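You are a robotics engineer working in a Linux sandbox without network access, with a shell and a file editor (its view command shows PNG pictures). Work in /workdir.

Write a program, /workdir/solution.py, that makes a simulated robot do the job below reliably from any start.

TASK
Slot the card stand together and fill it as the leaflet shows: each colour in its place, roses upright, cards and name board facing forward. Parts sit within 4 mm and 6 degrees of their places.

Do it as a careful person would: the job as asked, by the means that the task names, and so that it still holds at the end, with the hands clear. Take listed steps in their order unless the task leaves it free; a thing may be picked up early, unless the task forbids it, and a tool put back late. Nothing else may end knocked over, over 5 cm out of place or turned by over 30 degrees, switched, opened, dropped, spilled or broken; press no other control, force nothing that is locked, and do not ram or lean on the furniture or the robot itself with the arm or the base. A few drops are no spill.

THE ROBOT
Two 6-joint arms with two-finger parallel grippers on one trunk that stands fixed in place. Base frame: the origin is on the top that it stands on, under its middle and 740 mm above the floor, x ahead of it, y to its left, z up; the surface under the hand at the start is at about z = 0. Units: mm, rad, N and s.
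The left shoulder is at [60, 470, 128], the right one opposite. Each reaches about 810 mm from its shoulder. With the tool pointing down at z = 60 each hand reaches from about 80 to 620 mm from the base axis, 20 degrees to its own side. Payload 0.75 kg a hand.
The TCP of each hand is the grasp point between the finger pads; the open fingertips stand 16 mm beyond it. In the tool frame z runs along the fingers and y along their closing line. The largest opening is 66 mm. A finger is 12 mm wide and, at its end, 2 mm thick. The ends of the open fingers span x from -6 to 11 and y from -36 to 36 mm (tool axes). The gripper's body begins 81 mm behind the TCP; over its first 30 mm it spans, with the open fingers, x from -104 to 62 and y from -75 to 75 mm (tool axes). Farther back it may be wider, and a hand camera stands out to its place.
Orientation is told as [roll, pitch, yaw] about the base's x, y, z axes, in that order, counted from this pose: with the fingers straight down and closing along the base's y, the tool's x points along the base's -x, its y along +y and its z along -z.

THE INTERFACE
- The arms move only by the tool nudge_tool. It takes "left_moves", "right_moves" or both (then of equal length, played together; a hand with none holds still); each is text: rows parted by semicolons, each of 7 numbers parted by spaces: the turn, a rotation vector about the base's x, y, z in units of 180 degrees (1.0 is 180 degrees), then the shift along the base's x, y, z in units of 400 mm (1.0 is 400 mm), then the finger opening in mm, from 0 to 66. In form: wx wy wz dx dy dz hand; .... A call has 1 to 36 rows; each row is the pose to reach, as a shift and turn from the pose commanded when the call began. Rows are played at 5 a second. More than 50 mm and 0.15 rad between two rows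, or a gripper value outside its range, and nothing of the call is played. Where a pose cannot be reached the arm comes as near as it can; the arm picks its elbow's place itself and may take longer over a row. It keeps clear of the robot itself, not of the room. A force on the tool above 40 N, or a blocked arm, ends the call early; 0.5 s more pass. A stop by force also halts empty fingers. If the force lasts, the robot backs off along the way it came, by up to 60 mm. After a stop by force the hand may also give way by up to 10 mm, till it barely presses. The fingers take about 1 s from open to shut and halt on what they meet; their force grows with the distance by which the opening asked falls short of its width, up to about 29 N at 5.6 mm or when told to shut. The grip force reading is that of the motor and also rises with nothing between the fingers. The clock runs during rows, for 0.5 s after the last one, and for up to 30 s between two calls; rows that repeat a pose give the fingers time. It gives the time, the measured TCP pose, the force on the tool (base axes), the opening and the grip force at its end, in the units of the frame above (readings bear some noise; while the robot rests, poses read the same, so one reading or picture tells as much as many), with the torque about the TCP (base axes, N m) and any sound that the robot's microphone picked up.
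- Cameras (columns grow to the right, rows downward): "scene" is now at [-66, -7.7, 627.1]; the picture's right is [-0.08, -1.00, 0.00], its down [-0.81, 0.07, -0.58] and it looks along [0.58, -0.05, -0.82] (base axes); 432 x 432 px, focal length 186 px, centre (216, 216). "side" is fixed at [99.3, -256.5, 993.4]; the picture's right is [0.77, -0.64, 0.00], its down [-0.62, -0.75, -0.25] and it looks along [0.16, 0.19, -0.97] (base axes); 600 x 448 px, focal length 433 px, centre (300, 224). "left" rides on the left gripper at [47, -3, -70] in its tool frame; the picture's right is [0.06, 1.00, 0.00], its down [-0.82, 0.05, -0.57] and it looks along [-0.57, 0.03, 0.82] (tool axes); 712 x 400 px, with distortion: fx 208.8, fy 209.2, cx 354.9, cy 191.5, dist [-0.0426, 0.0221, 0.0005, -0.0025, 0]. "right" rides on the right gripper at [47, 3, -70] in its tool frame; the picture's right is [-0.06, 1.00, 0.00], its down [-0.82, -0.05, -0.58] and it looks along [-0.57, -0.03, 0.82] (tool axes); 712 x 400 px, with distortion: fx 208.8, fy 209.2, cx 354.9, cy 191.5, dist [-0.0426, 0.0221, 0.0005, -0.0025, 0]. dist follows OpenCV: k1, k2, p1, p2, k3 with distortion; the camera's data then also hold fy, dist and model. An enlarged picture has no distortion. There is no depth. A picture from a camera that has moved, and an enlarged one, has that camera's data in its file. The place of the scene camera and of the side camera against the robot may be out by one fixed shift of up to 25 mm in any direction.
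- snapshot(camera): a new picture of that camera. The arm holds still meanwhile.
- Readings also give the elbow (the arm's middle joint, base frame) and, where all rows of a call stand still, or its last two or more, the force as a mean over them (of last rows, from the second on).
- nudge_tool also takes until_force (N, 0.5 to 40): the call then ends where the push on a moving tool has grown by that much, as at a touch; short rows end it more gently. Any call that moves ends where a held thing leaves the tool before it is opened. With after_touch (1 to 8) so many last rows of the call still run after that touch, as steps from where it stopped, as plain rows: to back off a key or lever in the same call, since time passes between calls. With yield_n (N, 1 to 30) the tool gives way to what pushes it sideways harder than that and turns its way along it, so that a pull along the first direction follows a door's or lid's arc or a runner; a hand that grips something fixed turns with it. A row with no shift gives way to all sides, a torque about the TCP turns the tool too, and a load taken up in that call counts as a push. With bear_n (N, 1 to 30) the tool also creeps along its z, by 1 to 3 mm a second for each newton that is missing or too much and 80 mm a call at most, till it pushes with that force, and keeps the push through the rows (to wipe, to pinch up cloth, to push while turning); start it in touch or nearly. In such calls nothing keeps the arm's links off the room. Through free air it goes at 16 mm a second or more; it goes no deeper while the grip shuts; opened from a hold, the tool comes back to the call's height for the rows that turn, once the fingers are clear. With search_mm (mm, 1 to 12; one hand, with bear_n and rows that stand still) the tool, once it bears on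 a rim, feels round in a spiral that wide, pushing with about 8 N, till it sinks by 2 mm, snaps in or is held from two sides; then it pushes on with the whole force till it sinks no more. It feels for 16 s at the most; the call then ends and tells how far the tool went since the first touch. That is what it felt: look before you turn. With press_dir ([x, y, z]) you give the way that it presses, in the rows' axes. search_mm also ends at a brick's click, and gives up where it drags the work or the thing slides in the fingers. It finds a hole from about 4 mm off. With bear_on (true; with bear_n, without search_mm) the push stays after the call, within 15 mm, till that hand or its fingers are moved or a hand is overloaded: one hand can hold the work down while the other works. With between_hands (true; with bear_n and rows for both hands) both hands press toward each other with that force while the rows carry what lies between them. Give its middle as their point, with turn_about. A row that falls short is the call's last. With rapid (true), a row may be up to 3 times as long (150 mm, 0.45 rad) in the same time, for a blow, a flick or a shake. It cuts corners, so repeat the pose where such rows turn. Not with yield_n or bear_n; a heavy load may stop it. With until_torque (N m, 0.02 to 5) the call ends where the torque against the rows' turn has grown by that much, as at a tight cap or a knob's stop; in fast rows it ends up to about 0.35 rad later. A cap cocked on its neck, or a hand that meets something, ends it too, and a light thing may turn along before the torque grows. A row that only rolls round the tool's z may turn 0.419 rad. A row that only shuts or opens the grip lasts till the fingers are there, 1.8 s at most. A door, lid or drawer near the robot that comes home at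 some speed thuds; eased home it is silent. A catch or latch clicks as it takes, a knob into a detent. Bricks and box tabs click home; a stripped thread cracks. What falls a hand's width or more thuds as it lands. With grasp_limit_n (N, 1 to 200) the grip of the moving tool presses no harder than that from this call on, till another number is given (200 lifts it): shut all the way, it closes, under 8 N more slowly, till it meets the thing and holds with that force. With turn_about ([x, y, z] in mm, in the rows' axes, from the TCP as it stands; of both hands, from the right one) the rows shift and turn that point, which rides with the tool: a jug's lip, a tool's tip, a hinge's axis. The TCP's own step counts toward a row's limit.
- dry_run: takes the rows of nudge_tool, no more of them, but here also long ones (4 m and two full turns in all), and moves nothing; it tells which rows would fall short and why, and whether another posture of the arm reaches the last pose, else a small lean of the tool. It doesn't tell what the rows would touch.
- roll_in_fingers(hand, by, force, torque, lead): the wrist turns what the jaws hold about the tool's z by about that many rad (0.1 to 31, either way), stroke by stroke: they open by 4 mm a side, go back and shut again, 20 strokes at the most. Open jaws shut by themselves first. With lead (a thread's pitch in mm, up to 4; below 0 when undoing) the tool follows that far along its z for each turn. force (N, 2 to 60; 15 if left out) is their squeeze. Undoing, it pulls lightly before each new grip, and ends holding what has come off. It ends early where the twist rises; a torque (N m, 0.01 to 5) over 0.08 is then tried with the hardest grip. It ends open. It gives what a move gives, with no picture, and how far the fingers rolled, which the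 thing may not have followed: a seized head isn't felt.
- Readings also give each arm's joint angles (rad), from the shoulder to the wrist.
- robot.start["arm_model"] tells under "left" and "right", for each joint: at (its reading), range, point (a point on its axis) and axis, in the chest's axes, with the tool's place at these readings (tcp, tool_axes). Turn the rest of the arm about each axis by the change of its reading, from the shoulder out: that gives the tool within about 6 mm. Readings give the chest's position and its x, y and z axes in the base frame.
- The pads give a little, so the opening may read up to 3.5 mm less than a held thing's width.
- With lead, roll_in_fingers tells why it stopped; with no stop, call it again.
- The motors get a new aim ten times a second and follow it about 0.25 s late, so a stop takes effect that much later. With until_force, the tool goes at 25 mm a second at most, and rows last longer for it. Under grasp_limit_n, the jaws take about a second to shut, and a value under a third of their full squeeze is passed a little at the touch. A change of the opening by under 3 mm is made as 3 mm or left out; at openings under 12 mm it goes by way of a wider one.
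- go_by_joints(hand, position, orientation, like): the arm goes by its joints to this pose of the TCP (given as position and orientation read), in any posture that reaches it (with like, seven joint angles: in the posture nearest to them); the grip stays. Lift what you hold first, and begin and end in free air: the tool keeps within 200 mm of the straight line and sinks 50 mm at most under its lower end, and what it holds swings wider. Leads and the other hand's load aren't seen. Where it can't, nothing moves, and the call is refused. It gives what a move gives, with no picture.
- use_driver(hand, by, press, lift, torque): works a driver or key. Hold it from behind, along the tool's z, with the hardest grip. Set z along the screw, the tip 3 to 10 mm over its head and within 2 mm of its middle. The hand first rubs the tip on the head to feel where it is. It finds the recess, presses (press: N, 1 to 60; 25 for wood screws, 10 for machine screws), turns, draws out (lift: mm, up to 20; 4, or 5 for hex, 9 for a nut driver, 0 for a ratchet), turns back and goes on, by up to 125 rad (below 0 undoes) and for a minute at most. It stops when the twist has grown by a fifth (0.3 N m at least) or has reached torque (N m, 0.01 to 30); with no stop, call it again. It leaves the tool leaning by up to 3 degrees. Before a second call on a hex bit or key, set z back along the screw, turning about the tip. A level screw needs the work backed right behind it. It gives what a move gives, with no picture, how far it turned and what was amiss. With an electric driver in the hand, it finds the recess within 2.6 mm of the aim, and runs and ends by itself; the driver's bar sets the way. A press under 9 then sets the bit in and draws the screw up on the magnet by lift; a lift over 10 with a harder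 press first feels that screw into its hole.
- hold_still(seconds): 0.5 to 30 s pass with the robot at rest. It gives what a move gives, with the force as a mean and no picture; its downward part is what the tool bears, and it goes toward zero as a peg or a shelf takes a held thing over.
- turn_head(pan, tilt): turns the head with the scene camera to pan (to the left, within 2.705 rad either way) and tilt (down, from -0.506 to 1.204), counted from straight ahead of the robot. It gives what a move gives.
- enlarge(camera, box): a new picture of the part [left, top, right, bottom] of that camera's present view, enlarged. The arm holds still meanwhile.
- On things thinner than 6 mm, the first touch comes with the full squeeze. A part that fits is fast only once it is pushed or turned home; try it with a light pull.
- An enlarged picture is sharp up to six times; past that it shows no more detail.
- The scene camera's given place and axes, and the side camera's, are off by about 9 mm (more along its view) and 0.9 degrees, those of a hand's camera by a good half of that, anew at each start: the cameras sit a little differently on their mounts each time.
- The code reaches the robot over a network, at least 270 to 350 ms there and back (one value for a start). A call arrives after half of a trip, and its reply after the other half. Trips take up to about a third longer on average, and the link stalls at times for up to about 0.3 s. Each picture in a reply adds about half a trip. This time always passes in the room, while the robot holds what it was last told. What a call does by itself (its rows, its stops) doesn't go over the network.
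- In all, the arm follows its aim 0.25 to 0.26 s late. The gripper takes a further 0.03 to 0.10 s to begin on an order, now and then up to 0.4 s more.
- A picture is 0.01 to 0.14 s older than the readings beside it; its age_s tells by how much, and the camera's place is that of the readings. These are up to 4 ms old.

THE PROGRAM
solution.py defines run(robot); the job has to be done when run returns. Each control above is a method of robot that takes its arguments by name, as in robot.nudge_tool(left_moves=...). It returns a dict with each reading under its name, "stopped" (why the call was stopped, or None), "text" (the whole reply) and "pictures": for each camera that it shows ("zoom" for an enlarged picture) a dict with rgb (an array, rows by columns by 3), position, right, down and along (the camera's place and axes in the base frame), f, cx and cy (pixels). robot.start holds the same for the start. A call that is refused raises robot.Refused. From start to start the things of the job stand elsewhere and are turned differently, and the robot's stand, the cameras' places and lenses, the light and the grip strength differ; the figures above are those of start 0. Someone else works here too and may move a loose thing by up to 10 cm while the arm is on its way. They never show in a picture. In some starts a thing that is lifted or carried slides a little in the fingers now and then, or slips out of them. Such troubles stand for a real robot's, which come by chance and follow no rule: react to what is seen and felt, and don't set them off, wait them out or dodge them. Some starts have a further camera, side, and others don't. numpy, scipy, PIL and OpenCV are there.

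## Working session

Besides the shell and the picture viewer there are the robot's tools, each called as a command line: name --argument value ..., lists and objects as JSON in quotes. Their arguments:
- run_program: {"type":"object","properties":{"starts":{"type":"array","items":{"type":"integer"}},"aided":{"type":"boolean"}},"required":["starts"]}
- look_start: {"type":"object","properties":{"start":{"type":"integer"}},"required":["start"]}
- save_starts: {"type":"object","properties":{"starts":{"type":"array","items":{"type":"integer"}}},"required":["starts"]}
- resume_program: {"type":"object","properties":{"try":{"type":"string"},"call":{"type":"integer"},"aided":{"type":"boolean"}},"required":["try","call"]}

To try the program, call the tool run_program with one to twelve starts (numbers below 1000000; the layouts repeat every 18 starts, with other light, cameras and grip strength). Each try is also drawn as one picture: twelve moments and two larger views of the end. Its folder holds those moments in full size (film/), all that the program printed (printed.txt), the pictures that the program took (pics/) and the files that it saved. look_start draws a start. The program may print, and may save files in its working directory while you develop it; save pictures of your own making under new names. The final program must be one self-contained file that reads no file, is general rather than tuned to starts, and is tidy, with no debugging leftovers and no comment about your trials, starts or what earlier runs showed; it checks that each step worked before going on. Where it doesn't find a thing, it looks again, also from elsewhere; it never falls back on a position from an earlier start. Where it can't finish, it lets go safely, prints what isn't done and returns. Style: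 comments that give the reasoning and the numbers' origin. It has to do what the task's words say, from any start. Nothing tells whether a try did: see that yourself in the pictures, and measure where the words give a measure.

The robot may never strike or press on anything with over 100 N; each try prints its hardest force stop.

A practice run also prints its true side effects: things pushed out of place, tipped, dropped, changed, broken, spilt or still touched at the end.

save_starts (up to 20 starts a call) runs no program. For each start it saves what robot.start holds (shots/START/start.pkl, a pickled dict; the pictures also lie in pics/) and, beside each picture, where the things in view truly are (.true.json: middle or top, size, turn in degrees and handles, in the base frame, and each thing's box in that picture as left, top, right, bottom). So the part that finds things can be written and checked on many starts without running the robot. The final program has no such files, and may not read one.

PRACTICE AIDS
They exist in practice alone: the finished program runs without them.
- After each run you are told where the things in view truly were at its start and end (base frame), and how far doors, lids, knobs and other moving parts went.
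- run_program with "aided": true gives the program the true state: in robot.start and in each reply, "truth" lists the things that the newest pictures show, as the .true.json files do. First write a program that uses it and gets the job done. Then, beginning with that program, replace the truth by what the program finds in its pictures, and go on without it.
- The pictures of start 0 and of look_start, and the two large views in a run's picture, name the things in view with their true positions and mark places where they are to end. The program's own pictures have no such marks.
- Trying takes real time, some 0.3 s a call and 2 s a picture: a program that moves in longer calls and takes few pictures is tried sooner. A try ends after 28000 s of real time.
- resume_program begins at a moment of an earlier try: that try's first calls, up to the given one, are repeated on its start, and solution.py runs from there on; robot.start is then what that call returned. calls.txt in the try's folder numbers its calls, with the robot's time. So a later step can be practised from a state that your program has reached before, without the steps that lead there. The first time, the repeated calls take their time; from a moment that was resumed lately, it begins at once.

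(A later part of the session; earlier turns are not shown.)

```bash
cd /workdir; cat dev/p6_find.py
```

```text
# ----------------------------------------------------------------------------
# Finding things: a coarse search of the table by colour, then the fit to edges
# ----------------------------------------------------------------------------

GRID = 4.0      # mm between the places that are tried
YAW_STEP = 4    # degrees; leaves the end of a ledge 4 mm off at most
WORKPLACE = ((-60, 660), (-560, 480))   # what either hand can reach
UNSEEN = 0.4    # the likeness of what is hidden
WOODS = (PALE_WOOD, DARK_WOOD)


def unlike(rgb, colour):
    """How far pixels are from a colour as it looks anywhere between shade and full light."""
    shades = tones(rgb)
    return np.sqrt(np.min([((shades - tones(np.array(colour) * light)) ** 2).sum(-1)
                           for light in (0.45, 0.65, 1.0)], axis=0))


def likeness(image, colours):
    """0 to 1: the odds that a pixel shows one of these colours, not the table, paper or something else."""
    rivals = [colour for colour in (tuple(TABLE), PAPER) if colour not in colours]
    # From light to light, a colour scatters by about 0.05 on this scale.
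    odds, others = (np.exp(-(np.min([unlike(image, colour) for colour in palette], axis=0) / 0.09) ** 2 / 2)
                    for palette in (colours, rivals))
    return (odds / (odds + others + 0.08)).astype(np.float32)


def covered(view, pieces):
    """The pixels of a view that show these pieces."""
    mask = np.zeros(view.image.shape[:2], np.uint8)
    for piece in apply(inv(view.camera.world), pieces):
        if piece[:, 2].min() > 10:
            cv2.fillConvexPoly(mask, cv2.convexHull(view.project(piece).round().astype(np.int32)), 1)
    return mask > 0


def probes(bodies, random):
    """In the frame of the first body: points inside each, and pairs of points just beside the
    foot and the top of them all. From any side, one of each pair is seen past the bodies."""
    inside, corners = [], []
    for body in bodies:
        local, sizes = inv(bodies[0].world) @ body.world, np.ptp(body.shape.plain, axis=1).prod(1)
        pieces = random.choice(body.shape.plain, 12 + 36 // len(bodies), p=sizes / sizes.sum())
        inside.append(apply(local, np.einsum("nk,nkd->nd", random.dirichlet([0.3] * 8, len(pieces)), pieces)))
        corners.extend(apply(local, body.shape.plain))
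    low, high = np.min(corners, (0, 1)), np.max(corners, (0, 1))
    # Until the camera's height is known, things may look 6 % larger than they are.
    margin = (5 + 0.03 * (high - low)) * [1, 1, 0]
    low, high = low - margin, high + margin
    beside = []
    for axis, end in itertools.product((0, 1), (low, high)):
        for share in (0.1, 0.37, 0.63, 0.9) if high[1 - axis] - low[1 - axis] > 60 else (0.35, 0.65):
            point = np.where(np.arange(2) == axis, end[:2], (low + share * (high - low))[:2])
            if not (bodies[0].shape is LEAFLET and axis == 1 and end is high):      # it hides what is behind it
                beside.append([(*point, low[2]), (*point, high[2])])
    return inside, np.array(beside)


def likely_poses(views, bodies, palettes, known, yaws, count):
    """The places and turns on the table at which a group of bodies, with a palette of colours
    for each, best suits some pictures. The known pieces hide what lies behind them."""
    pad = 60    # cells; the leaflet's probes reach furthest from the origin
    xs, ys = (np.arange(low - pad * GRID, high + pad * GRID, GRID) for low, high in
              WORKPLACE)
    table = np.stack([*np.meshgrid(xs, ys, indexing="ij"), np.zeros((len(xs), len(ys)))], -1)
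    hidden = [covered(view, known) for view in views]

    @functools.cache
    def maps(palette):
        return [np.where(mask, np.float32(np.nan), likeness(view.image, palette)) for view, mask in zip(views, hidden)]

    @functools.cache
    def level(palette, height):
        seen = np.array([cv2.remap(image, view.pixels(table + UP * height).astype(np.float32), None,
                                   cv2.INTER_LINEAR, borderValue=np.nan) for view, image in zip(views, maps(palette))])
        return ((np.nansum(seen, 0) + 0.01 * UNSEEN) / (np.isfinite(seen).sum(0) + 0.01)).astype(np.float32)

    def under(palette, point):
        i, j = np.round(point[:2] / GRID).astype(int) + pad
        return level(palette, round(point[2] / 8) * 8)[i:len(xs) - 2 * pad + i, j:len(ys) - 2 * pad + j]

    inside, beside = probes(bodies, np.random.default_rng(0))
    bare = (tuple(TABLE),)
    peaks = []
    for yaw in np.arange(*yaws, YAW_STEP) * DEG:
        turned = flat(0, 0, yaw)
        score = sum(under(palette, point) for palette, points in zip(palettes, inside)
                    for point in apply(turned, points)) / sum(map(len, inside))
        score += 0.6 * sum(np.maximum(under(bare, foot), under(bare, top))
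                           for foot, top in apply(turned, beside)) / len(beside)
        tops = np.argwhere(score >= cv2.dilate(score, np.ones((7, 7))))
        tops = tops[np.argsort(-score[tuple(tops.T)])[:count]]
        peaks += [(score[i, j], xs[i + pad], ys[j + pad], yaw) for i, j in tops]
    found = []
    for _, x, y, yaw in sorted(peaks, reverse=True):
        if len(found) < count and all(np.hypot(x - other[0], y - other[1]) > 20 or np.cos(yaw - other[2]) < 0.95
                                      for other in found):
            found.append((x, y, yaw))
    return found


def resting_poses(model, views, part, fixed, centre, reach, count):
    """The poses within reach of a point that best explain patches of a part's colour which the model
    does not. Many guesses, each laid on top of the fixed pieces, climb at random toward better ones."""
    random, shape, stride = model.random, part.shape, 3
    gains, depths = [], []
    for view in views:
        seen = view.image[::stride, ::stride]
        depth, colour = model.trace(view, view.rays(np.argwhere(seen[..., 0] >= 0)[:, ::-1] * stride), shading=0)
        colour = colour.reshape(seen.shape)
        gain = np.clip((np.minimum(unlike(seen, colour), 0.2) - unlike(seen, part.colour)) / 0.1, -1, 1)
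        gains.append(np.pad(gain * (colour != BLACK).any(-1), 1))
        depths.append(np.pad(depth.reshape(gain.shape), 1))
    heights = np.zeros((600, 600), np.float32)      # in cells of 3 mm round the robot
    for piece in sorted(fixed, key=lambda piece: piece[:, 2].max()):
        cv2.fillConvexPoly(heights, cv2.convexHull((piece[:, :2] / 3 + 300).astype(np.int32)), piece[:, 2].max())
    points = random.uniform(shape.low, shape.high, (400, 3))
    points = points[(shape.distance(points) < 0) & ((shape is not CARD) | (from_rose(points) > ROSE_RADIUS))][:90]
    outline = np.r_[points, shape.corners[shape.distance(shape.corners) < 3]] - shape.middle
    size = shape.high - shape.low

    def judged(turns, places):
        lying = outline @ np.swapaxes(turns, 1, 2) + places[:, None] * [1, 1, 0]
        cells = np.clip(lying[..., :2] / 3 + 300, 0, 599).astype(int)
        rise = (heights[cells[..., 1], cells[..., 0]] - lying[..., 2]).max(1)
        places, lying = np.c_[places[:, :2], rise], lying[:, :len(points)] + rise[:, None, None] * UP
        # Things come to rest low down, and near where they fell.
        scores = -rise / 250 - 0.1 * (np.linalg.norm((places - centre)[:, :2], axis=1) / reach) ** 2
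        for view, gain, depth in zip(views, gains, depths):
            local = apply(inv(view.camera.world), lying)
            column, row = np.clip(view.project(local) / stride + 1.5, 0, np.array(gain.shape[::-1]) - 1).astype(int).T
            shown = (gain[row, column] * (local[..., 2].T < depth[row, column] + 2)).mean(0)
            sight = np.einsum("nij,ni->nj", turns, unit(view.camera.world[:3, 3] - places))
            scores += shown * (abs(sight) @ (size.min() / size)) / len(views)      # by the area that it shows
        return scores, turns, places

    square = Rotation.from_euler("z", random.uniform(0, 7, (6000, 1))) * Rotation.create_group("O")[np.arange(6000) % 24]
    crowd = judged(np.r_[square.as_matrix(), np.tile(ANY_TURNS, (4, 1, 1))], centre + random.uniform(-reach, reach, (8000, 3)))
    scores, turns, places = (column[np.argsort(-crowd[0])[:400]] for column in crowd)
    for step in np.geomspace(1, 0.08, 60):
        # Half of the steps leave a part that lies flat as it lies.
        twists = random.normal(size=(400, 3)) * np.where(random.random((400, 1)) < 0.5, UP, 0.6) * 0.5 * step
        trial = judged(Rotation.from_rotvec(twists).as_matrix() @ turns, places + random.normal(size=(400, 3)) * 20 * step)
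        better = trial[0] > scores
        for old, new in zip((scores, turns, places), trial):
            old[better] = new[better]
    found = []
    for guess in poses_about(shape.middle, turns, places)[np.argsort(-scores)]:
        corners = apply(guess, shape.corners)
        if len(found) < count and all(np.linalg.norm(corners[:, None] - apply(other, shape.corners), axis=2).min(1).mean() > 8
                                      for other in found):
            found.append(guess)
    say('  resting', np.sort(scores)[::-1][:200:25])  #DEV
    return found


AWAY = pose((0, 0, -9000))      # where a thing is kept in the model until it is found
CARD_PALETTE = tuple(CARD_COLOURS.values())


def is_away(body):
    return body.world[2, 3] < -999


def matching(quality, bodies, unseen=3):
    """The share of these bodies' edges that a fit has found, counting some more as missed so that a
    glimpse proves little. Right fits give 0.7 to 1, wrong ones under 0.55."""
    shares, counts = np.array([quality[body] for body in bodies]).T
    return shares @ counts / (counts.sum() + unseen)


class Finder:
    """The things of the job, and the search for those that stand on the table."""

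    def __init__(self, cell):
        self.cell, self.model, self.things = cell, cell.model, []
        self.base = self.add(Frame("base", None, AWAY, BASE, DARK_WOOD))
        blocks = [self.add(Frame(name + " block", None, AWAY, shape, DARK_WOOD)) for name, shape in
                  (("card", CARD_BLOCK), ("panel", PANEL_BLOCK), ("board", BOARD_BLOCK))]
        self.panels = [self.add(Part("panel", blocks[1], pose((x, 0, 5)), PANEL_KIND, PALE_WOOD)) for x in (-22, 22)]
        self.cards = [self.add(Part("card", blocks[0], pose((x, y, 5)), CARD_KIND, BLACK))
                      for x in (-54, 54) for y in (-60, 0, 60)]
        self.board = self.add(Part("name board", blocks[2], pose((0, -21, 5)), BOARD_KIND, TEAL))
        self.rail = self.add(Part("back rail", blocks[2], pose((0, 21, 5)), RAIL_KIND, PALE_WOOD))
        self.ledges = [self.add(Part("ledge", None, AWAY, LEDGE_KIND, PALE_WOOD)) for _ in range(3)]
        self.leaflet = self.add(Frame("leaflet", None, AWAY, LEAFLET, PAPER))

    def add(self, frame):
        self.things.append(frame)
        return self.model.add(frame, frame.kind.play if frame.parent else spread(0, 0))

    @property
    def roots(self):
        """What stands on the table itself. The plainest to see come first: they correct
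        the camera's pose and account for clutter."""
        return [thing for thing in self.things if thing.parent is None and not thing.fallen]

    def group(self, root):
        """A thing and all that rests on it."""
        return [body for body in self.things if root in body.chain()]

    def palette(self, body):
        if body in self.cards:
            return CARD_PALETTE
        return WOODS if tuple(body.colour) in WOODS else (tuple(body.colour),)

    def locate(self, root, views, doubtful=()):
        """Search the workplace for a thing that stands on the table; tells whether it was found.
        Doubtful parts may be missing from it."""
        model, bodies = self.model, self.group(root)
        lost = model.state()
        known = np.concatenate([apply(body.world, body.shape.solid) for body in model.frames
                                if body.shape is not None and body not in bodies and not is_away(body)])
        unread = is_away(root) and root.shape is CARD_BLOCK
        if root is self.leaflet:
            yaws = (-130, -50)      # it faces the robot
        elif not is_away(root):
            yaws = yaw_of(root.world) / DEG + np.array([-80, 81])   # its front is to stay its front
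        else:
            yaws = (0, 180) if root.shape in (BASE, LEDGE, CARD_BLOCK) else (0, 360)
        guesses = likely_poses(views, bodies, [self.palette(body) for body in bodies], known, yaws, 14)
        if not is_away(root):
            guesses.insert(0, (*root.world[:2, 3], yaw_of(root.world)))
        best = (0.0, lost)
        for rank, guess in enumerate(guesses):
            model.restore(lost)
            model.reset(root, None, flat(*guess), spread((60, 60, 0), (0, 0, 3)))
            # The place found holds against the cameras, whose own poses may be far more in doubt.
            seeing = [view for view in views if view.inside(view.pixels(root.corners)).any()]
            for view in seeing:
                model.covariance = model.foreseen(view, [root], 40)
            if unread and seeing:
                # The edges are told by their colours, and the colours are read between the edges.
                guessed = model.state()
                self.read_colours(seeing)
                model.fit(seeing, bodies)
                self.read_colours(seeing)
                model.restore(guessed)
            quality = model.fit(seeing, bodies)
            share = max(matching(quality, bodies),
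                        matching(quality, [body for body in bodies if body is root or body not in doubtful]) - 0.1)
            say('  try', root.name, np.round(guess[:2]), int(guess[2] / DEG), '->', tw(root.world)[[0, 1, 5]], round(share, 2))  #DEV
            best = max(best, (share, model.state()), key=lambda item: item[0])
            if best[0] > (0.7 if rank > 4 else 0.9):
                break
        model.restore(best[1] if best[0] > 0.6 else lost)
        if unread and best[0] > 0.6:
            self.read_colours(views)
        return best[0] > 0.6

    def seen_colours(self, view, body, points):
        """Which of these points of a body's faces a view shows, and the colours there."""
        local = apply(inv(view.camera.world) @ body.world, points)
        pixels = view.project(local)
        shown = view.inside(pixels) & (self.model.trace(view, view.rays(pixels))[0] > local[:, 2] - 0.5)
        return points[shown], view.colours(pixels[:, None])[shown, 0]

    def read_colours(self, views):
        """Give each card its colour, by the band along its top; there is one of each."""
        band = np.mgrid[-40:41:10, -1.5:2:3, 80:89:4].reshape(3, -1).T
        costs = []
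        for card in self.cards:
            seen = np.concatenate([self.seen_colours(view, card, band)[1] for view in views])
            costs.append([np.minimum(unlike(seen, colour), 0.3).sum() / (len(seen) + 1) for colour in CARD_PALETTE])
        for card, index in zip(self.cards, linear_sum_assignment(costs)[1]):
            card.name, card.colour = list(CARD_COLOURS)[index], np.array(CARD_PALETTE[index], float)

    def whites(self, view, part, points):
        """How squarely a view sees the back (above 0) or the front of a part, which of
        these points of that face it shows, and which of those are white."""
        facing = unit(apply(inv(part.world), view.camera.world[:3, 3]))[1]
        points, seen = self.seen_colours(view, part, points.reshape(3, -1).T + (0, np.sign(facing) * part.shape.high[1], 0))
        return facing * (abs(facing) > 0.25 and len(seen) >= 30), points, unlike(seen, PAPER) < unlike(seen, part.colour)

    def read_print(self, view, part):
        """Above 0 if this view shows that a card or the board has its print on the side that
        counts as its front, below 0 if it is on the other; the more, the clearer. Backs are plain."""
        facing, _, white = self.whites(view, part, np.mgrid[-20:21:4, 0:1, 36:66:4] if part in self.cards
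                                       else np.mgrid[-60:61:2, 0:1, 13:24:2])
        if facing: say('   print', part.name, round(facing, 2), len(white), white.mean().round(2))  #DEV
        return facing and (-facing if white.mean() > 0.25 else facing)

    def read_rose(self, view, card):
        """The more, the better a view agrees with a card's rose being on its front and upright."""
        facing, points, white = self.whites(view, card, np.mgrid[-40:41:4, 0:1, 5:86:4])
        expected = (from_rose(points) < ROSE_RADIUS) & (facing < 0)
        return abs(facing) * (3 * (white & expected).sum() - 6 * (white & ~expected).sum() - expected.sum() / 2) / (len(white) + 1)

    def orient(self, views, part):
        """Fit a fallen part each way round and keep the way that suits its edges and its print best.
        Gives the share of its edges that are found."""
        def trial(by):
            self.model.turn_round(part, by)
            shares.append(self.model.fit(views, [part])[part][0])
            reader = self.read_rose if part in self.cards else self.read_print if part is self.board else None
            bonus = np.mean([reader(view, part) for view in views]) if reader else 0
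            say('   orient', tw(by)[3:], round(shares[-1], 2), round(bonus, 2))  #DEV
            return shares[-1] + bonus

        shares = []
        self.model.best_of(functools.partial(trial, by) for by in part.shape.symmetries)
        return max(shares)
```

```bash
cd /workdir/runs; grep -vE "print|creep|  try" 024_start72/log.txt | sed -n 1,60p | cut -c1-330
```

```text
CHECKPOINT 0 0 t 0 wall 0
 fit 1 fingers finger 0.70/11 finger 0.70/11
 fit 3 cal base 0.99/40 card b 0.96/60 panel  0.95/31 panel 0.79/21 panel 0.80/33 green 0.88/25 pink 0.85/29 blue 0.97/26 yellow 0.62/24 red 0.95/26 purple 1.00/6 ledge 1.00/4 finger 0.72/23 finger 0.73/23
 fit 4 fingers finger 0.70/11 finger 0.70/11
 fit 6 cal base 0.13/56 card b 0.16/54 panel  0.29/23 board  0.23/12 panel 0.08/36 panel 0.12/37 green 0.36/17 pink 0.15/21 blue 0.34/24 yellow 0.08/24 red 0.09/26 purple 0.29/28 name b 0.00/4 ledge 0.12/29 ledge 0.01/24 ledge 0.40/15 finger 0.70/11 finger 0.63/17
 fit 7 fingers finger 0.70/11 finger 0.60/11
 fit 9 cal base 0.05/68 card b 0.06/9 panel  0.00/19 board  0.61/12 panel 0.17/31 panel 0.16/44 green 0.38/11 name b 0.36/10 back r 0.27/10 ledge 0.16/15 ledge 0.28/28 ledge 0.20/15 finger 0.68/20 finger 0.64/21
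left [ 0.28  0.65 -0.05  6.08 -3.16  3.87] [-0.12 -1.12  1.79 -0.13  0.02  0.07] [-5.32 -0.92 -1.94  0.22  0.62  0.57]
 fit 10 fingers finger 0.71/13 finger 0.68/13
 fit 12 cal base 0.90/38 panel  0.90/15 board  1.00/34 panel 0.72/10 panel 0.78/10 name b 0.92/39 back r 0.92/33 ledge 0.99/82 ledge 0.98/48 ledge 0.95/63 finger 0.71/25 finger 0.72/25
 fit 13 fingers finger 0.69/13 finger 0.67/13
 fit 15 cal base 0.87/40 panel  0.84/38 board  0.78/30 panel 0.89/16 panel 0.71/17 name b 0.89/35 back r 0.84/33 ledge 1.00/72 ledge 0.93/47 ledge 0.90/64 finger 0.71/25 finger 0.72/25
 fit 16 fingers finger 0.69/13 finger 0.67/13
 fit 18 cal base 1.00/70 card b 0.98/17 panel  0.79/20 board  0.93/13 panel 0.85/9 panel 0.92/12 green 0.86/12 pink 0.82/10 yellow 1.00/8 red 0.72/11 name b 0.83/17 back r 0.80/16 finger 0.68/22 finger 0.68/20
right [-1.2  -0.18  0.07  1.82 -0.63  3.38] [ 0.56  7.01 -0.78  0.15  0.01 -0.3 ] [ 7.01  1.95 12.45  0.59  0.19 -0.14]
[4.1 3.4 2.4 2.7 3.  2.1 5.4]
  plan left panel l 1.1 20/62/-30
  plan right panel l 6.5 -5/40/-30s
  plan back rail r 0.0 0/26/0
  plan front ledge r 0.0 0/21/0
  plan middle ledge r 0.0 0/21/0
  plan back ledge r 1.5 0/21/0
  plan name board r 1.4 0/24/0
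  plan purple card l 0.3 17/77/20
  plan red card l 0.1 0/77/10
  plan blue card l 0.9 17/77/20
  plan green card l 0.0 0/77/0
  plan pink card l 0.5 17/77/10
  plan yellow card l 0.0 0/77/0
  plan left panel l 1.0 20/62/-20
  plan right panel l 11.9 -35/22/-20s>52/85/0@[ 350 -110   51]
  plan back rail r 0.7 0/26/-30
  plan front ledge r 0.0 0/21/0
  plan middle ledge r 0.0 0/21/0
  plan back ledge r 1.5 0/21/0
  plan name board r 1.4 0/24/0
  plan purple card l 0.1 0/77/-10
  plan red card l 0.2 0/77/-20
  plan blue card l 0.0 0/77/0
  plan green card l 0.9 -17/77/-20
  plan pink card l 0.0 0/77/0
  plan yellow card l 0.9 -17/77/-20
fronts [np.float64(14.238084084564694), np.float64(16.714325287455235)]
CHECKPOINT 39 0 t 89.3 wall 200
===== left panel l 1.1 20/62/-30 31.821632585
 fit 20 pre rank0 panel 0.56/124 panel  0.27/23 panel 0.40/87
SETBACK Failed('the panel is not where it was')
CHECKPOINT 43 0 t 106.7 wall 221
LOST panel [553.94 178.07   5.    -0.04   0.01 158.6 ]
 fit 23 stock base 0.58/21 card b 0.81/26 panel  0.56/96 board  0.04/22 panel 0.71/186 green 0.98/15 pink 0.82/11 yellow 0.73/22 red 1.00/8 name b 0.00/11 back r 0.02/12 ledge 0.00/2
 fit 26 seek rank0 panel 0.62/180
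 fit 29 seek rank0 panel 0.19/13
  resting [ 0.03 -0.03 -0.05 -0.06 -0.07 -0.09 -0.12 -0.15]
 fit 32 seek rank1 panel 0.16/119
 fit 35 seek rank0 panel 0.11/137
 fit 38 seek rank0 panel 0.26/126
 fit 41 seek rank0 panel 0.16/126
 fit 44 seek rank0 panel 0.23/136
 fit 47 seek rank1 panel 0.31/111
LOST panel [553.71 208.28  73.68 142.13 -31.41   5.99]
```

```bash
cd /workdir; cat dev/p3_vision.py
```

```text
# ----------------------------------------------------------------------------
# Vision: the known shapes are fitted to the edges in the pictures. Cameras, hands
# and parts are frames in one tree, with one joint covariance (a Kalman filter).
# ----------------------------------------------------------------------------

def spread(mm, degrees):
    """Standard deviations of a pose: one number or three for each half."""
    return np.r_[np.broadcast_to(mm, 3), np.broadcast_to(degrees, 3) * DEG]


class Frame:
    def __init__(self, name, parent, local, shape=None, colour=BLACK):
        self.name, self.parent, self.local = name, parent, local
        self.shape, self.colour = shape, np.array(colour, float)
        self.fallen = False     # if so, it may be any way round
        self.free = []      # which of its three shifts and three turns are unknowns
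        self.slot = None    # their rows of the covariance

    @property
    def world(self):
        return self.local if self.parent is None else self.parent.world @ self.local

    @property
    def corners(self):
        return apply(self.world, self.shape.corners)

    @property
    def middle(self):
        return apply(self.world, self.shape.middle)

    def chain(self):
        return [self] + ([] if self.parent is None else self.parent.chain())


class Lens:
    """A pinhole camera on a frame of the model."""

    def __init__(self, camera, size, focal, centre):
        self.camera, self.size, self.focal, self.centre = camera, size, focal, centre

    def project(self, points):
        """Pixels of points that are given in the camera's frame."""
        return points[..., :2] / np.maximum(points[..., 2:], 1e-3) * self.focal + self.centre

    def pixels(self, points):
        return self.project(apply(inv(self.camera.world), points))

    def rays(self, pixels):
        return np.c_[(pixels - self.centre) / self.focal, np.ones(len(pixels))]

    def inside(self, pixels, margin=3):
        return ((pixels >= margin) & (pixels < self.size - 1 - margin)).all(-1)

    def window(self, points):
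        """The corner and size of the part of the picture that shows these points."""
        pixels = np.clip(self.pixels(points), 0, self.size)
        # Enlarging gains nothing past six times.
        size = self.size * np.clip((np.ptp(pixels, axis=0) / self.size).max() * 1.05, 1 / 6, 1)
        return np.clip((pixels.min(0) + pixels.max(0) - size) / 2, 0, self.size - size), size

    def zoomed(self, points):
        corner, size = self.window(points)
        scale = self.size / size
        return Lens(self.camera, self.size, self.focal * scale, (self.centre - corner) * scale)


class View(Lens):
    """An enlarged picture; these have no distortion. The gain takes out its colour cast."""

    def __init__(self, picture, camera, gain=1):
        # Pixel centres are at whole numbers here, and half a pixel further in the camera's data.
        super().__init__(camera, np.array(picture["rgb"].shape[1::-1]),
                         np.array([picture["f"], picture.get("fy", picture["f"])], float),
                         np.array([picture["cx"], picture["cy"]]) - 0.5)
        self.rgb = picture["rgb"]
        self.image = cv2.GaussianBlur((self.rgb * gain).astype(np.float32), (0, 0), 0.7)

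    def colours(self, pixels):
        grid = pixels.reshape(len(pixels), -1, 2).astype(np.float32)
        out = cv2.remap(self.image, grid, None, cv2.INTER_LINEAR, borderMode=cv2.BORDER_REPLICATE)
        return out.reshape(pixels.shape[:-1] + (3,))

    def gain(self):
        """What would give the table its usual colour; it is the bluest thing in the workplace."""
        pixels = self.pixels(np.mgrid[0:600:12, -450:450:12, 0:1].reshape(3, -1).T)
        seen = self.colours(pixels[self.inside(pixels), None])[:, 0]
        seen = seen[seen[:, 2] > 0.6 * np.percentile(seen[:, 2], 80)]
        blueness = seen[:, 2] / (seen[:, 0] + 1)
        return TABLE / np.median(seen[blueness >= np.percentile(blueness, 30)], axis=0)


def tones(rgb):
    """Log colours with brightness played down, since shadows change it and leave the hue."""
    logs = np.log(rgb + 12)
    return logs - 0.7 * logs.mean(-1, keepdims=True)


class Samples:
    """Points on visible edges, as arrays with one row for each."""

    def __init__(self, **arrays):
        self.__dict__.update(arrays)

    def __len__(self):
        return len(self.pixel)

    def __getitem__(self, rows):
        return Samples(**{key: value[rows] for key, value in self.__dict__.items()})


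class Model:
    """All frames, how well each is known, and the fit to pictures."""

    def __init__(self):
        self.frames = []
        self.covariance = np.zeros((0, 0))
        self.random = np.random.default_rng(0)

    def add(self, frame, sigma=None, free=range(6)):
        self.frames.append(frame)
        if sigma is not None:
            count = len(self.covariance)
            frame.free, frame.slot = list(free), slice(count, count + len(free))
            self.covariance = np.pad(self.covariance, (0, len(free)))
            self.loosen(frame, sigma)
        return frame

    def loosen(self, frame, sigma, about=np.eye(4)):
        """Allow for a frame having moved, by shifts and turns of a pose that rides on it."""
        root = (adjoint(about) * sigma)[frame.free]
        self.covariance[frame.slot, frame.slot] += root @ root.T

    def fade(self, frame, keep, sigma, rest=np.eye(4)):
        """Let a frame's offset from its place of rest partly die away, and a new one arise."""
        frame.local = between(rest, frame.local, keep)
        self.covariance[frame.slot] *= keep
        self.covariance[:, frame.slot] *= keep
        self.loosen(frame, sigma * np.sqrt(1 - keep ** 2))

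    def reset(self, frame, parent, local, sigma, about=np.eye(4)):
        """Hang a frame anew, forgetting what was known of it."""
        frame.parent, frame.local = parent, local
        self.covariance[frame.slot] = 0
        self.covariance[:, frame.slot] = 0
        self.loosen(frame, sigma, about)

    def turn_round(self, frame, by=HALF_TURN):
        """Count another side of a thing that looks the same from both as its front."""
        frame.local = frame.local @ by
        change = adjoint(inv(by))
        self.covariance[frame.slot] = change @ self.covariance[frame.slot]
        self.covariance[:, frame.slot] = self.covariance[:, frame.slot] @ change.T

    def best_of(self, trials, enough=np.inf):
        """Run trials, each from the present state, until one scores enough, and keep the state
        that the best one leaves. A trial is a function that gives its score."""
        before = self.state()
        best = -np.inf, before
        for trial in trials:
            self.restore(before)
            best = max(best, (trial(), self.state()), key=lambda result: result[0])
            if best[0] > enough:
                break
        self.restore(best[1])
        return best[0]

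    def state(self):
        return [(frame, frame.parent, frame.local) for frame in self.frames], self.covariance.copy()

    def restore(self, state):
        for frame, parent, local in state[0]:
            frame.parent, frame.local = parent, local
        self.covariance = state[1].copy()

    def displace(self, state, change):
        for frame, _, local in state[0]:
            if frame.slot is not None:
                step = np.zeros(6)
                step[frame.free] = change[frame.slot]
                frame.local = local @ pose(step[:3], step[3:])

    def motion(self, frame, observer):
        """How the unknowns move a frame against an observer: 6 rows (shift of the
        observer's origin and turn, in its axes) by one column for each unknown."""
        out = np.zeros((6, len(self.covariance)))
        to_observer = inv(observer.world)
        for sign, chain in ((1, frame.chain()), (-1, observer.chain())):
            for link in chain:
                if link.slot is not None:
                    seen = to_observer @ link.world
                    out[:, link.slot] += sign * adjoint(seen)[:, link.free]
        return out

    def doubt(self, frame, other):
        """Standard deviations of a frame's pose against another, in its own axes."""
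        rows = self.motion(other, frame)
        return np.sqrt(np.diag(rows @ self.covariance @ rows.T))

    def trace(self, view, rays, shading=0.38):
        """Depth and expected colour along rays of a view. The light comes from above:
        upright faces are darker than tops by about this share."""
        camera = view.camera.world
        depth = np.full(len(rays), np.inf)
        colour = np.tile(TABLE, (len(rays), 1))
        for body in self.frames:
            if body.shape is None:
                continue
            placed = body.world
            local = inv(placed) @ camera
            directions = rays @ local[:3, :3].T
            reach, normals = body.shape.cast(local[:3, 3], directions)
            hit = np.flatnonzero(reach < depth)
            if len(hit):
                depth[hit] = reach[hit]
                shade = 1 - shading * (1 - np.clip(normals[hit] @ placed[2, :3], -0.5, 1))
                points = local[:3, 3] + reach[hit, None] * directions[hit] + 0.05 * normals[hit]
                for hollow in body.shape.hollows:
                    within = ((points > hollow[:, 0]) & (points < hollow[:, 1])).all(1)
                    shade[within & (points[:, 2] < body.shape.high[2])] = 0.3
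                colour[hit] = shade[:, None] * body.colour
        return depth, colour

    def samples(self, view, bodies, spacing=7.0, most=12):
        """Points on the edges of the bodies that this view should show."""
        to_camera = inv(view.camera.world)
        found = []
        for index, body in enumerate(bodies):
            edges = apply(to_camera @ body.world, body.shape.edges)
            # Spread the points evenly over the stretch of each edge that is in the picture.
            shares = np.linspace(0, 1, 33)
            dense = edges[:, :1] + shares[:, None] * (edges[:, 1:] - edges[:, :1])
            pixels = view.project(dense)
            shown = view.inside(pixels) & (dense[..., 2] > 15)
            first, last = shown.argmax(1), 32 - shown[:, ::-1].argmax(1)
            rows = np.arange(len(edges))
            a, b = dense[rows, first], dense[rows, last]
            line = pixels[rows, last] - pixels[rows, first]
            length = np.linalg.norm(line, axis=1) * shown.any(1)
            counts = np.where(length < 5, 0, np.clip(length / spacing, 1, most)).astype(int)
            edge = np.repeat(rows, counts)
            share = (np.arange(len(edge)) - np.repeat(counts.cumsum() - counts, counts) + 0.5) / counts[edge]
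            share = share * a[edge, 2] / (share * a[edge, 2] + (1 - share) * b[edge, 2])
            found.append((a[edge] + share[:, None] * (b - a)[edge], unit(line[edge]), np.full(len(edge), index),
                          np.clip(length[edge] / counts[edge] * 0.3, 1, 4), counts[edge]))
        point, along, owner, stretch, count = (np.concatenate(column) for column in zip(*found))
        normal = along[:, ::-1] * [-1, 1]
        out = Samples(point=point, pixel=view.project(point), normal=normal, owner=owner, stretch=stretch,
                      weight=np.minimum(1, np.sqrt(3 / count)))
        if not len(out):
            return out
        out = out[self.trace(view, view.rays(out.pixel))[0] > out.point[:, 2] - 0.7]
        if not len(out):
            return out
        sides = self.trace(view, view.rays(np.r_[out.pixel + 1.5 * out.normal, out.pixel - 1.5 * out.normal]))
        ahead, behind = np.split(sides[1], 2)
        out.contrast = tones(ahead) - tones(behind)
        # Where both sides have the same colour there may be no edge to see.
        return out[np.linalg.norm(out.contrast, axis=1) > 0.06]

    def jacobian(self, view, bodies, samples):
        """Pixels by which each unknown moves each sample across its edge."""
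        scaled = samples.normal * view.focal / samples.point[:, 2:]
        gradient = np.c_[scaled, -(scaled * samples.point[:, :2]).sum(1) / samples.point[:, 2]]
        lever = np.c_[gradient, np.cross(samples.point, gradient)]
        out = np.zeros((len(samples), len(self.covariance)))
        for index in np.unique(samples.owner):
            rows = samples.owner == index
            out[rows] = lever[rows] @ self.motion(bodies[index], view.camera)
        return out

    def foreseen(self, lens, bodies, noise):
        """The covariance that would be left if the bodies' edges were seen where they are
        expected, give or take so many pixels."""
        samples = self.samples(lens, bodies, spacing=14, most=6)
        if not len(samples):
            return self.covariance
        plain = np.minimum(1, np.linalg.norm(samples.contrast, axis=1) / 0.4)
        rows = self.jacobian(lens, bodies, samples) * (plain * np.sqrt(samples.weight) / noise)[:, None]
        return np.linalg.solve(np.eye(len(rows.T)) + self.covariance @ rows.T @ rows, self.covariance)

    def fit(self, views, bodies, groups=None):
        """Fit to views taken with nothing moved in between. Groups of bodies are
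        searched for in turn, each narrowing the search for the next; then all are
        polished together. Gives {body: (share of its samples that match, their number)}."""
        state = self.state()
        prior = self.covariance
        change = np.zeros(len(prior))
        evidence = {}

        def posterior(items):
            information = sum((item[0] for item in items), 0 * prior)
            covariance = np.linalg.solve(np.eye(len(prior)) + prior @ information, prior)
            covariance = (covariance + covariance.T) / 2
            return covariance @ sum((item[1] for item in items), 0 * change), covariance

        def solve():
            change[:], self.covariance = posterior(evidence.values())
            self.displace(state, change)

        def gather(view, group, samples, rows, offset, weight):
            for index, body in enumerate(group):
                weighted = rows.T * (weight * (samples.owner == index))
                evidence[view, body] = weighted @ rows, weighted @ (offset + rows @ change)

        for view in views:
            for group in groups or [bodies]:
                for _ in range(3):
                    samples = self.samples(view, group)
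                    if len(samples) < 6:
                        break
                    rows = self.jacobian(view, group, samples)
                    mean, known = posterior([item for (seen, body), item in evidence.items()
                                             if seen is not view or body not in group])
                    offset, weight = search(view, samples, rows, mean - change, known, self.random)
                    before = change.copy()
                    gather(view, group, samples, rows, offset, weight)
                    solve()
                    if np.percentile(abs(rows @ (change - before)), 90) < 4:
                        break
        for tolerance in (1.6, 1.0):
            quality = {body: np.zeros(2) for body in bodies}
            for view in views:
                samples = self.samples(view, bodies)
                if not len(samples):
                    continue
                places, strengths = edge_candidates(view, samples, 5)
                offset, match = nearest(places, strengths, np.zeros(len(samples)), tolerance)
                gather(view, bodies, samples, self.jacobian(view, bodies, samples), offset,
                       match * samples.weight / EDGE_NOISE ** 2)
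                for index, body in enumerate(bodies):
                    counts = samples.weight ** 2 * (samples.owner == index)     # long edges count for no more
                    quality[body] += counts @ (match > 0.2), counts.sum()
            solve()
        return {body: (hits / max(count, 1), count) for body, (hits, count) in quality.items()}


EDGE_NOISE = 0.8    # px; more than one sample scatters by, since neighbours err alike


def edge_candidates(view, samples, reach, keep=6):
    """Colour steps across each sample's edge, within reach pixels: where they are,
    and how well (0 to 1) each suits the step that is expected there."""
    steps = np.arange(-reach - 3, reach + 4)
    along = samples.normal[:, ::-1] * [1, -1] * samples.stretch[:, None]
    pixels = samples.pixel[:, None] + steps[:, None] * samples.normal[:, None]
    profile = sum(view.colours(pixels + k * along[:, None]) for k in (-1, -0.5, 0, 0.5, 1)) / 5
    slope = np.linalg.norm(profile[:, 2:] - profile[:, :-2], axis=2)
    left, middle, right = slope[:, 1:-3], slope[:, 2:-2], slope[:, 3:-1]
    peak = (middle >= left) & (middle > right) & view.inside(pixels[:, 3:-3], 2)
    places = steps[3:-3] + 0.5 * (right - left) / np.maximum(2 * middle - left - right, 1e-6) * peak
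    shades = tones(profile)
    step = shades[:, 5:-1] - shades[:, 1:-5]
    agreement = (unit(step) * unit(samples.contrast)[:, None]).sum(2)
    # Steps under about 6 grey levels are grain, of the wood or of the camera.
    strengths = peak * middle ** 2 / (middle ** 2 + 80) * np.clip(0.35 + 0.85 * agreement, 0.03, 1)
    best = np.argsort(-strengths, axis=1)[:, :keep]
    return np.take_along_axis(places, best, 1), np.take_along_axis(strengths, best, 1)


def nearest(places, strengths, expected, tolerance):
    """For each sample the candidate that best suits the expected place, and how well."""
    misses = (places - expected[..., None]) / np.expand_dims(tolerance, -1)
    matches = strengths / (1 + misses ** 2 / 2) ** 2
    best = matches.argmax(-1)[..., None]
    return (np.take_along_axis(np.broadcast_to(places, matches.shape), best, -1)[..., 0],
            np.take_along_axis(matches, best, -1)[..., 0])


def search(view, samples, rows, mean, covariance, random, crowd=160):
    """Tell which picture edge belongs to which sample where the pose is too
    uncertain to take the nearest. Many guesses each tie a few random samples to
    edges; the guess that explains most of the other samples wins."""
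    used = np.flatnonzero(abs(rows).max(0) > 0)
    sizes, axes = np.linalg.eigh(covariance[np.ix_(used, used)])
    full = rows[:, used] @ (axes * np.sqrt(np.maximum(sizes, 0)))
    sizes, axes = np.linalg.eigh(full.T @ full)
    count = int(np.clip((sizes > 0.1 * len(rows)).sum(), 1, 12))
    modes = full @ axes[:, -count:]
    centre = rows @ mean
    sigma = np.linalg.norm(full, axis=1)
    noise = np.sqrt(0.8 + np.maximum(sigma ** 2 - (modes ** 2).sum(1), 0))
    reach = int(np.clip(np.percentile(abs(centre) + 3 * sigma, 90), 5, 60))
    places, strengths = edge_candidates(view, samples, reach, keep=4 + reach // 6)
    places = places - centre[:, None]
    guesses = np.zeros((crowd, count))
    doubts = np.tile(np.eye(count), (crowd, 1, 1))
    judges = random.permutation(len(rows))[:200]

    def scores(guesses, tolerance, rows):
        match = nearest(places[rows], strengths[rows], guesses @ modes[rows].T, tolerance * noise[rows])[1]
        return match @ samples.weight[rows] * len(modes) / len(match.T) - 0.7 * (guesses ** 2).sum(1)

    for stage in range(3 if reach > 8 else 1):
        for _ in range(count + 2):
            pick = random.choice(len(rows), crowd, p=samples.weight / samples.weight.sum())
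            gain = np.einsum("hij,hj->hi", doubts, modes[pick])
            variance = (gain * modes[pick]).sum(1) + noise[pick] ** 2
            misses = places[pick] - (guesses * modes[pick]).sum(1)[:, None]
            odds = strengths[pick] ** 2 * np.exp(-misses ** 2 / (2 * variance[:, None]))
            choice = (np.c_[odds, np.full(crowd, 0.04)] / random.exponential(size=(crowd, odds.shape[1] + 1))).argmax(1)
            tied = choice < odds.shape[1]
            share = gain * (tied / variance)[:, None]
            guesses += share * misses[np.arange(crowd), choice * tied, None]
            doubts -= share[:, :, None] * gain[:, None]
        best = np.argsort(-scores(guesses, (2.5, 1.8, 1.4)[stage], judges))[:crowd // 4]
        guesses, doubts = np.tile(guesses[best], (4, 1)), np.tile(doubts[best], (4, 1, 1))
    guesses = np.r_[guesses[:12], np.zeros((1, count))]
    for tolerance in (2.0, 1.5, 1.2):
        offset, match = nearest(places, strengths, guesses @ modes.T, tolerance * noise)
        weighted = modes.T * (match * samples.weight / noise ** 2)[:, None]
        guesses = np.linalg.solve(weighted @ modes + np.eye(count), weighted @ offset[..., None])[..., 0]
    winner = guesses[scores(guesses, 1.0, slice(None)).argmax()]
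    offset, match = nearest(places, strengths, modes @ winner, 1.2 * noise)
    return offset + centre, match * samples.weight / (1.5 * noise) ** 2
```

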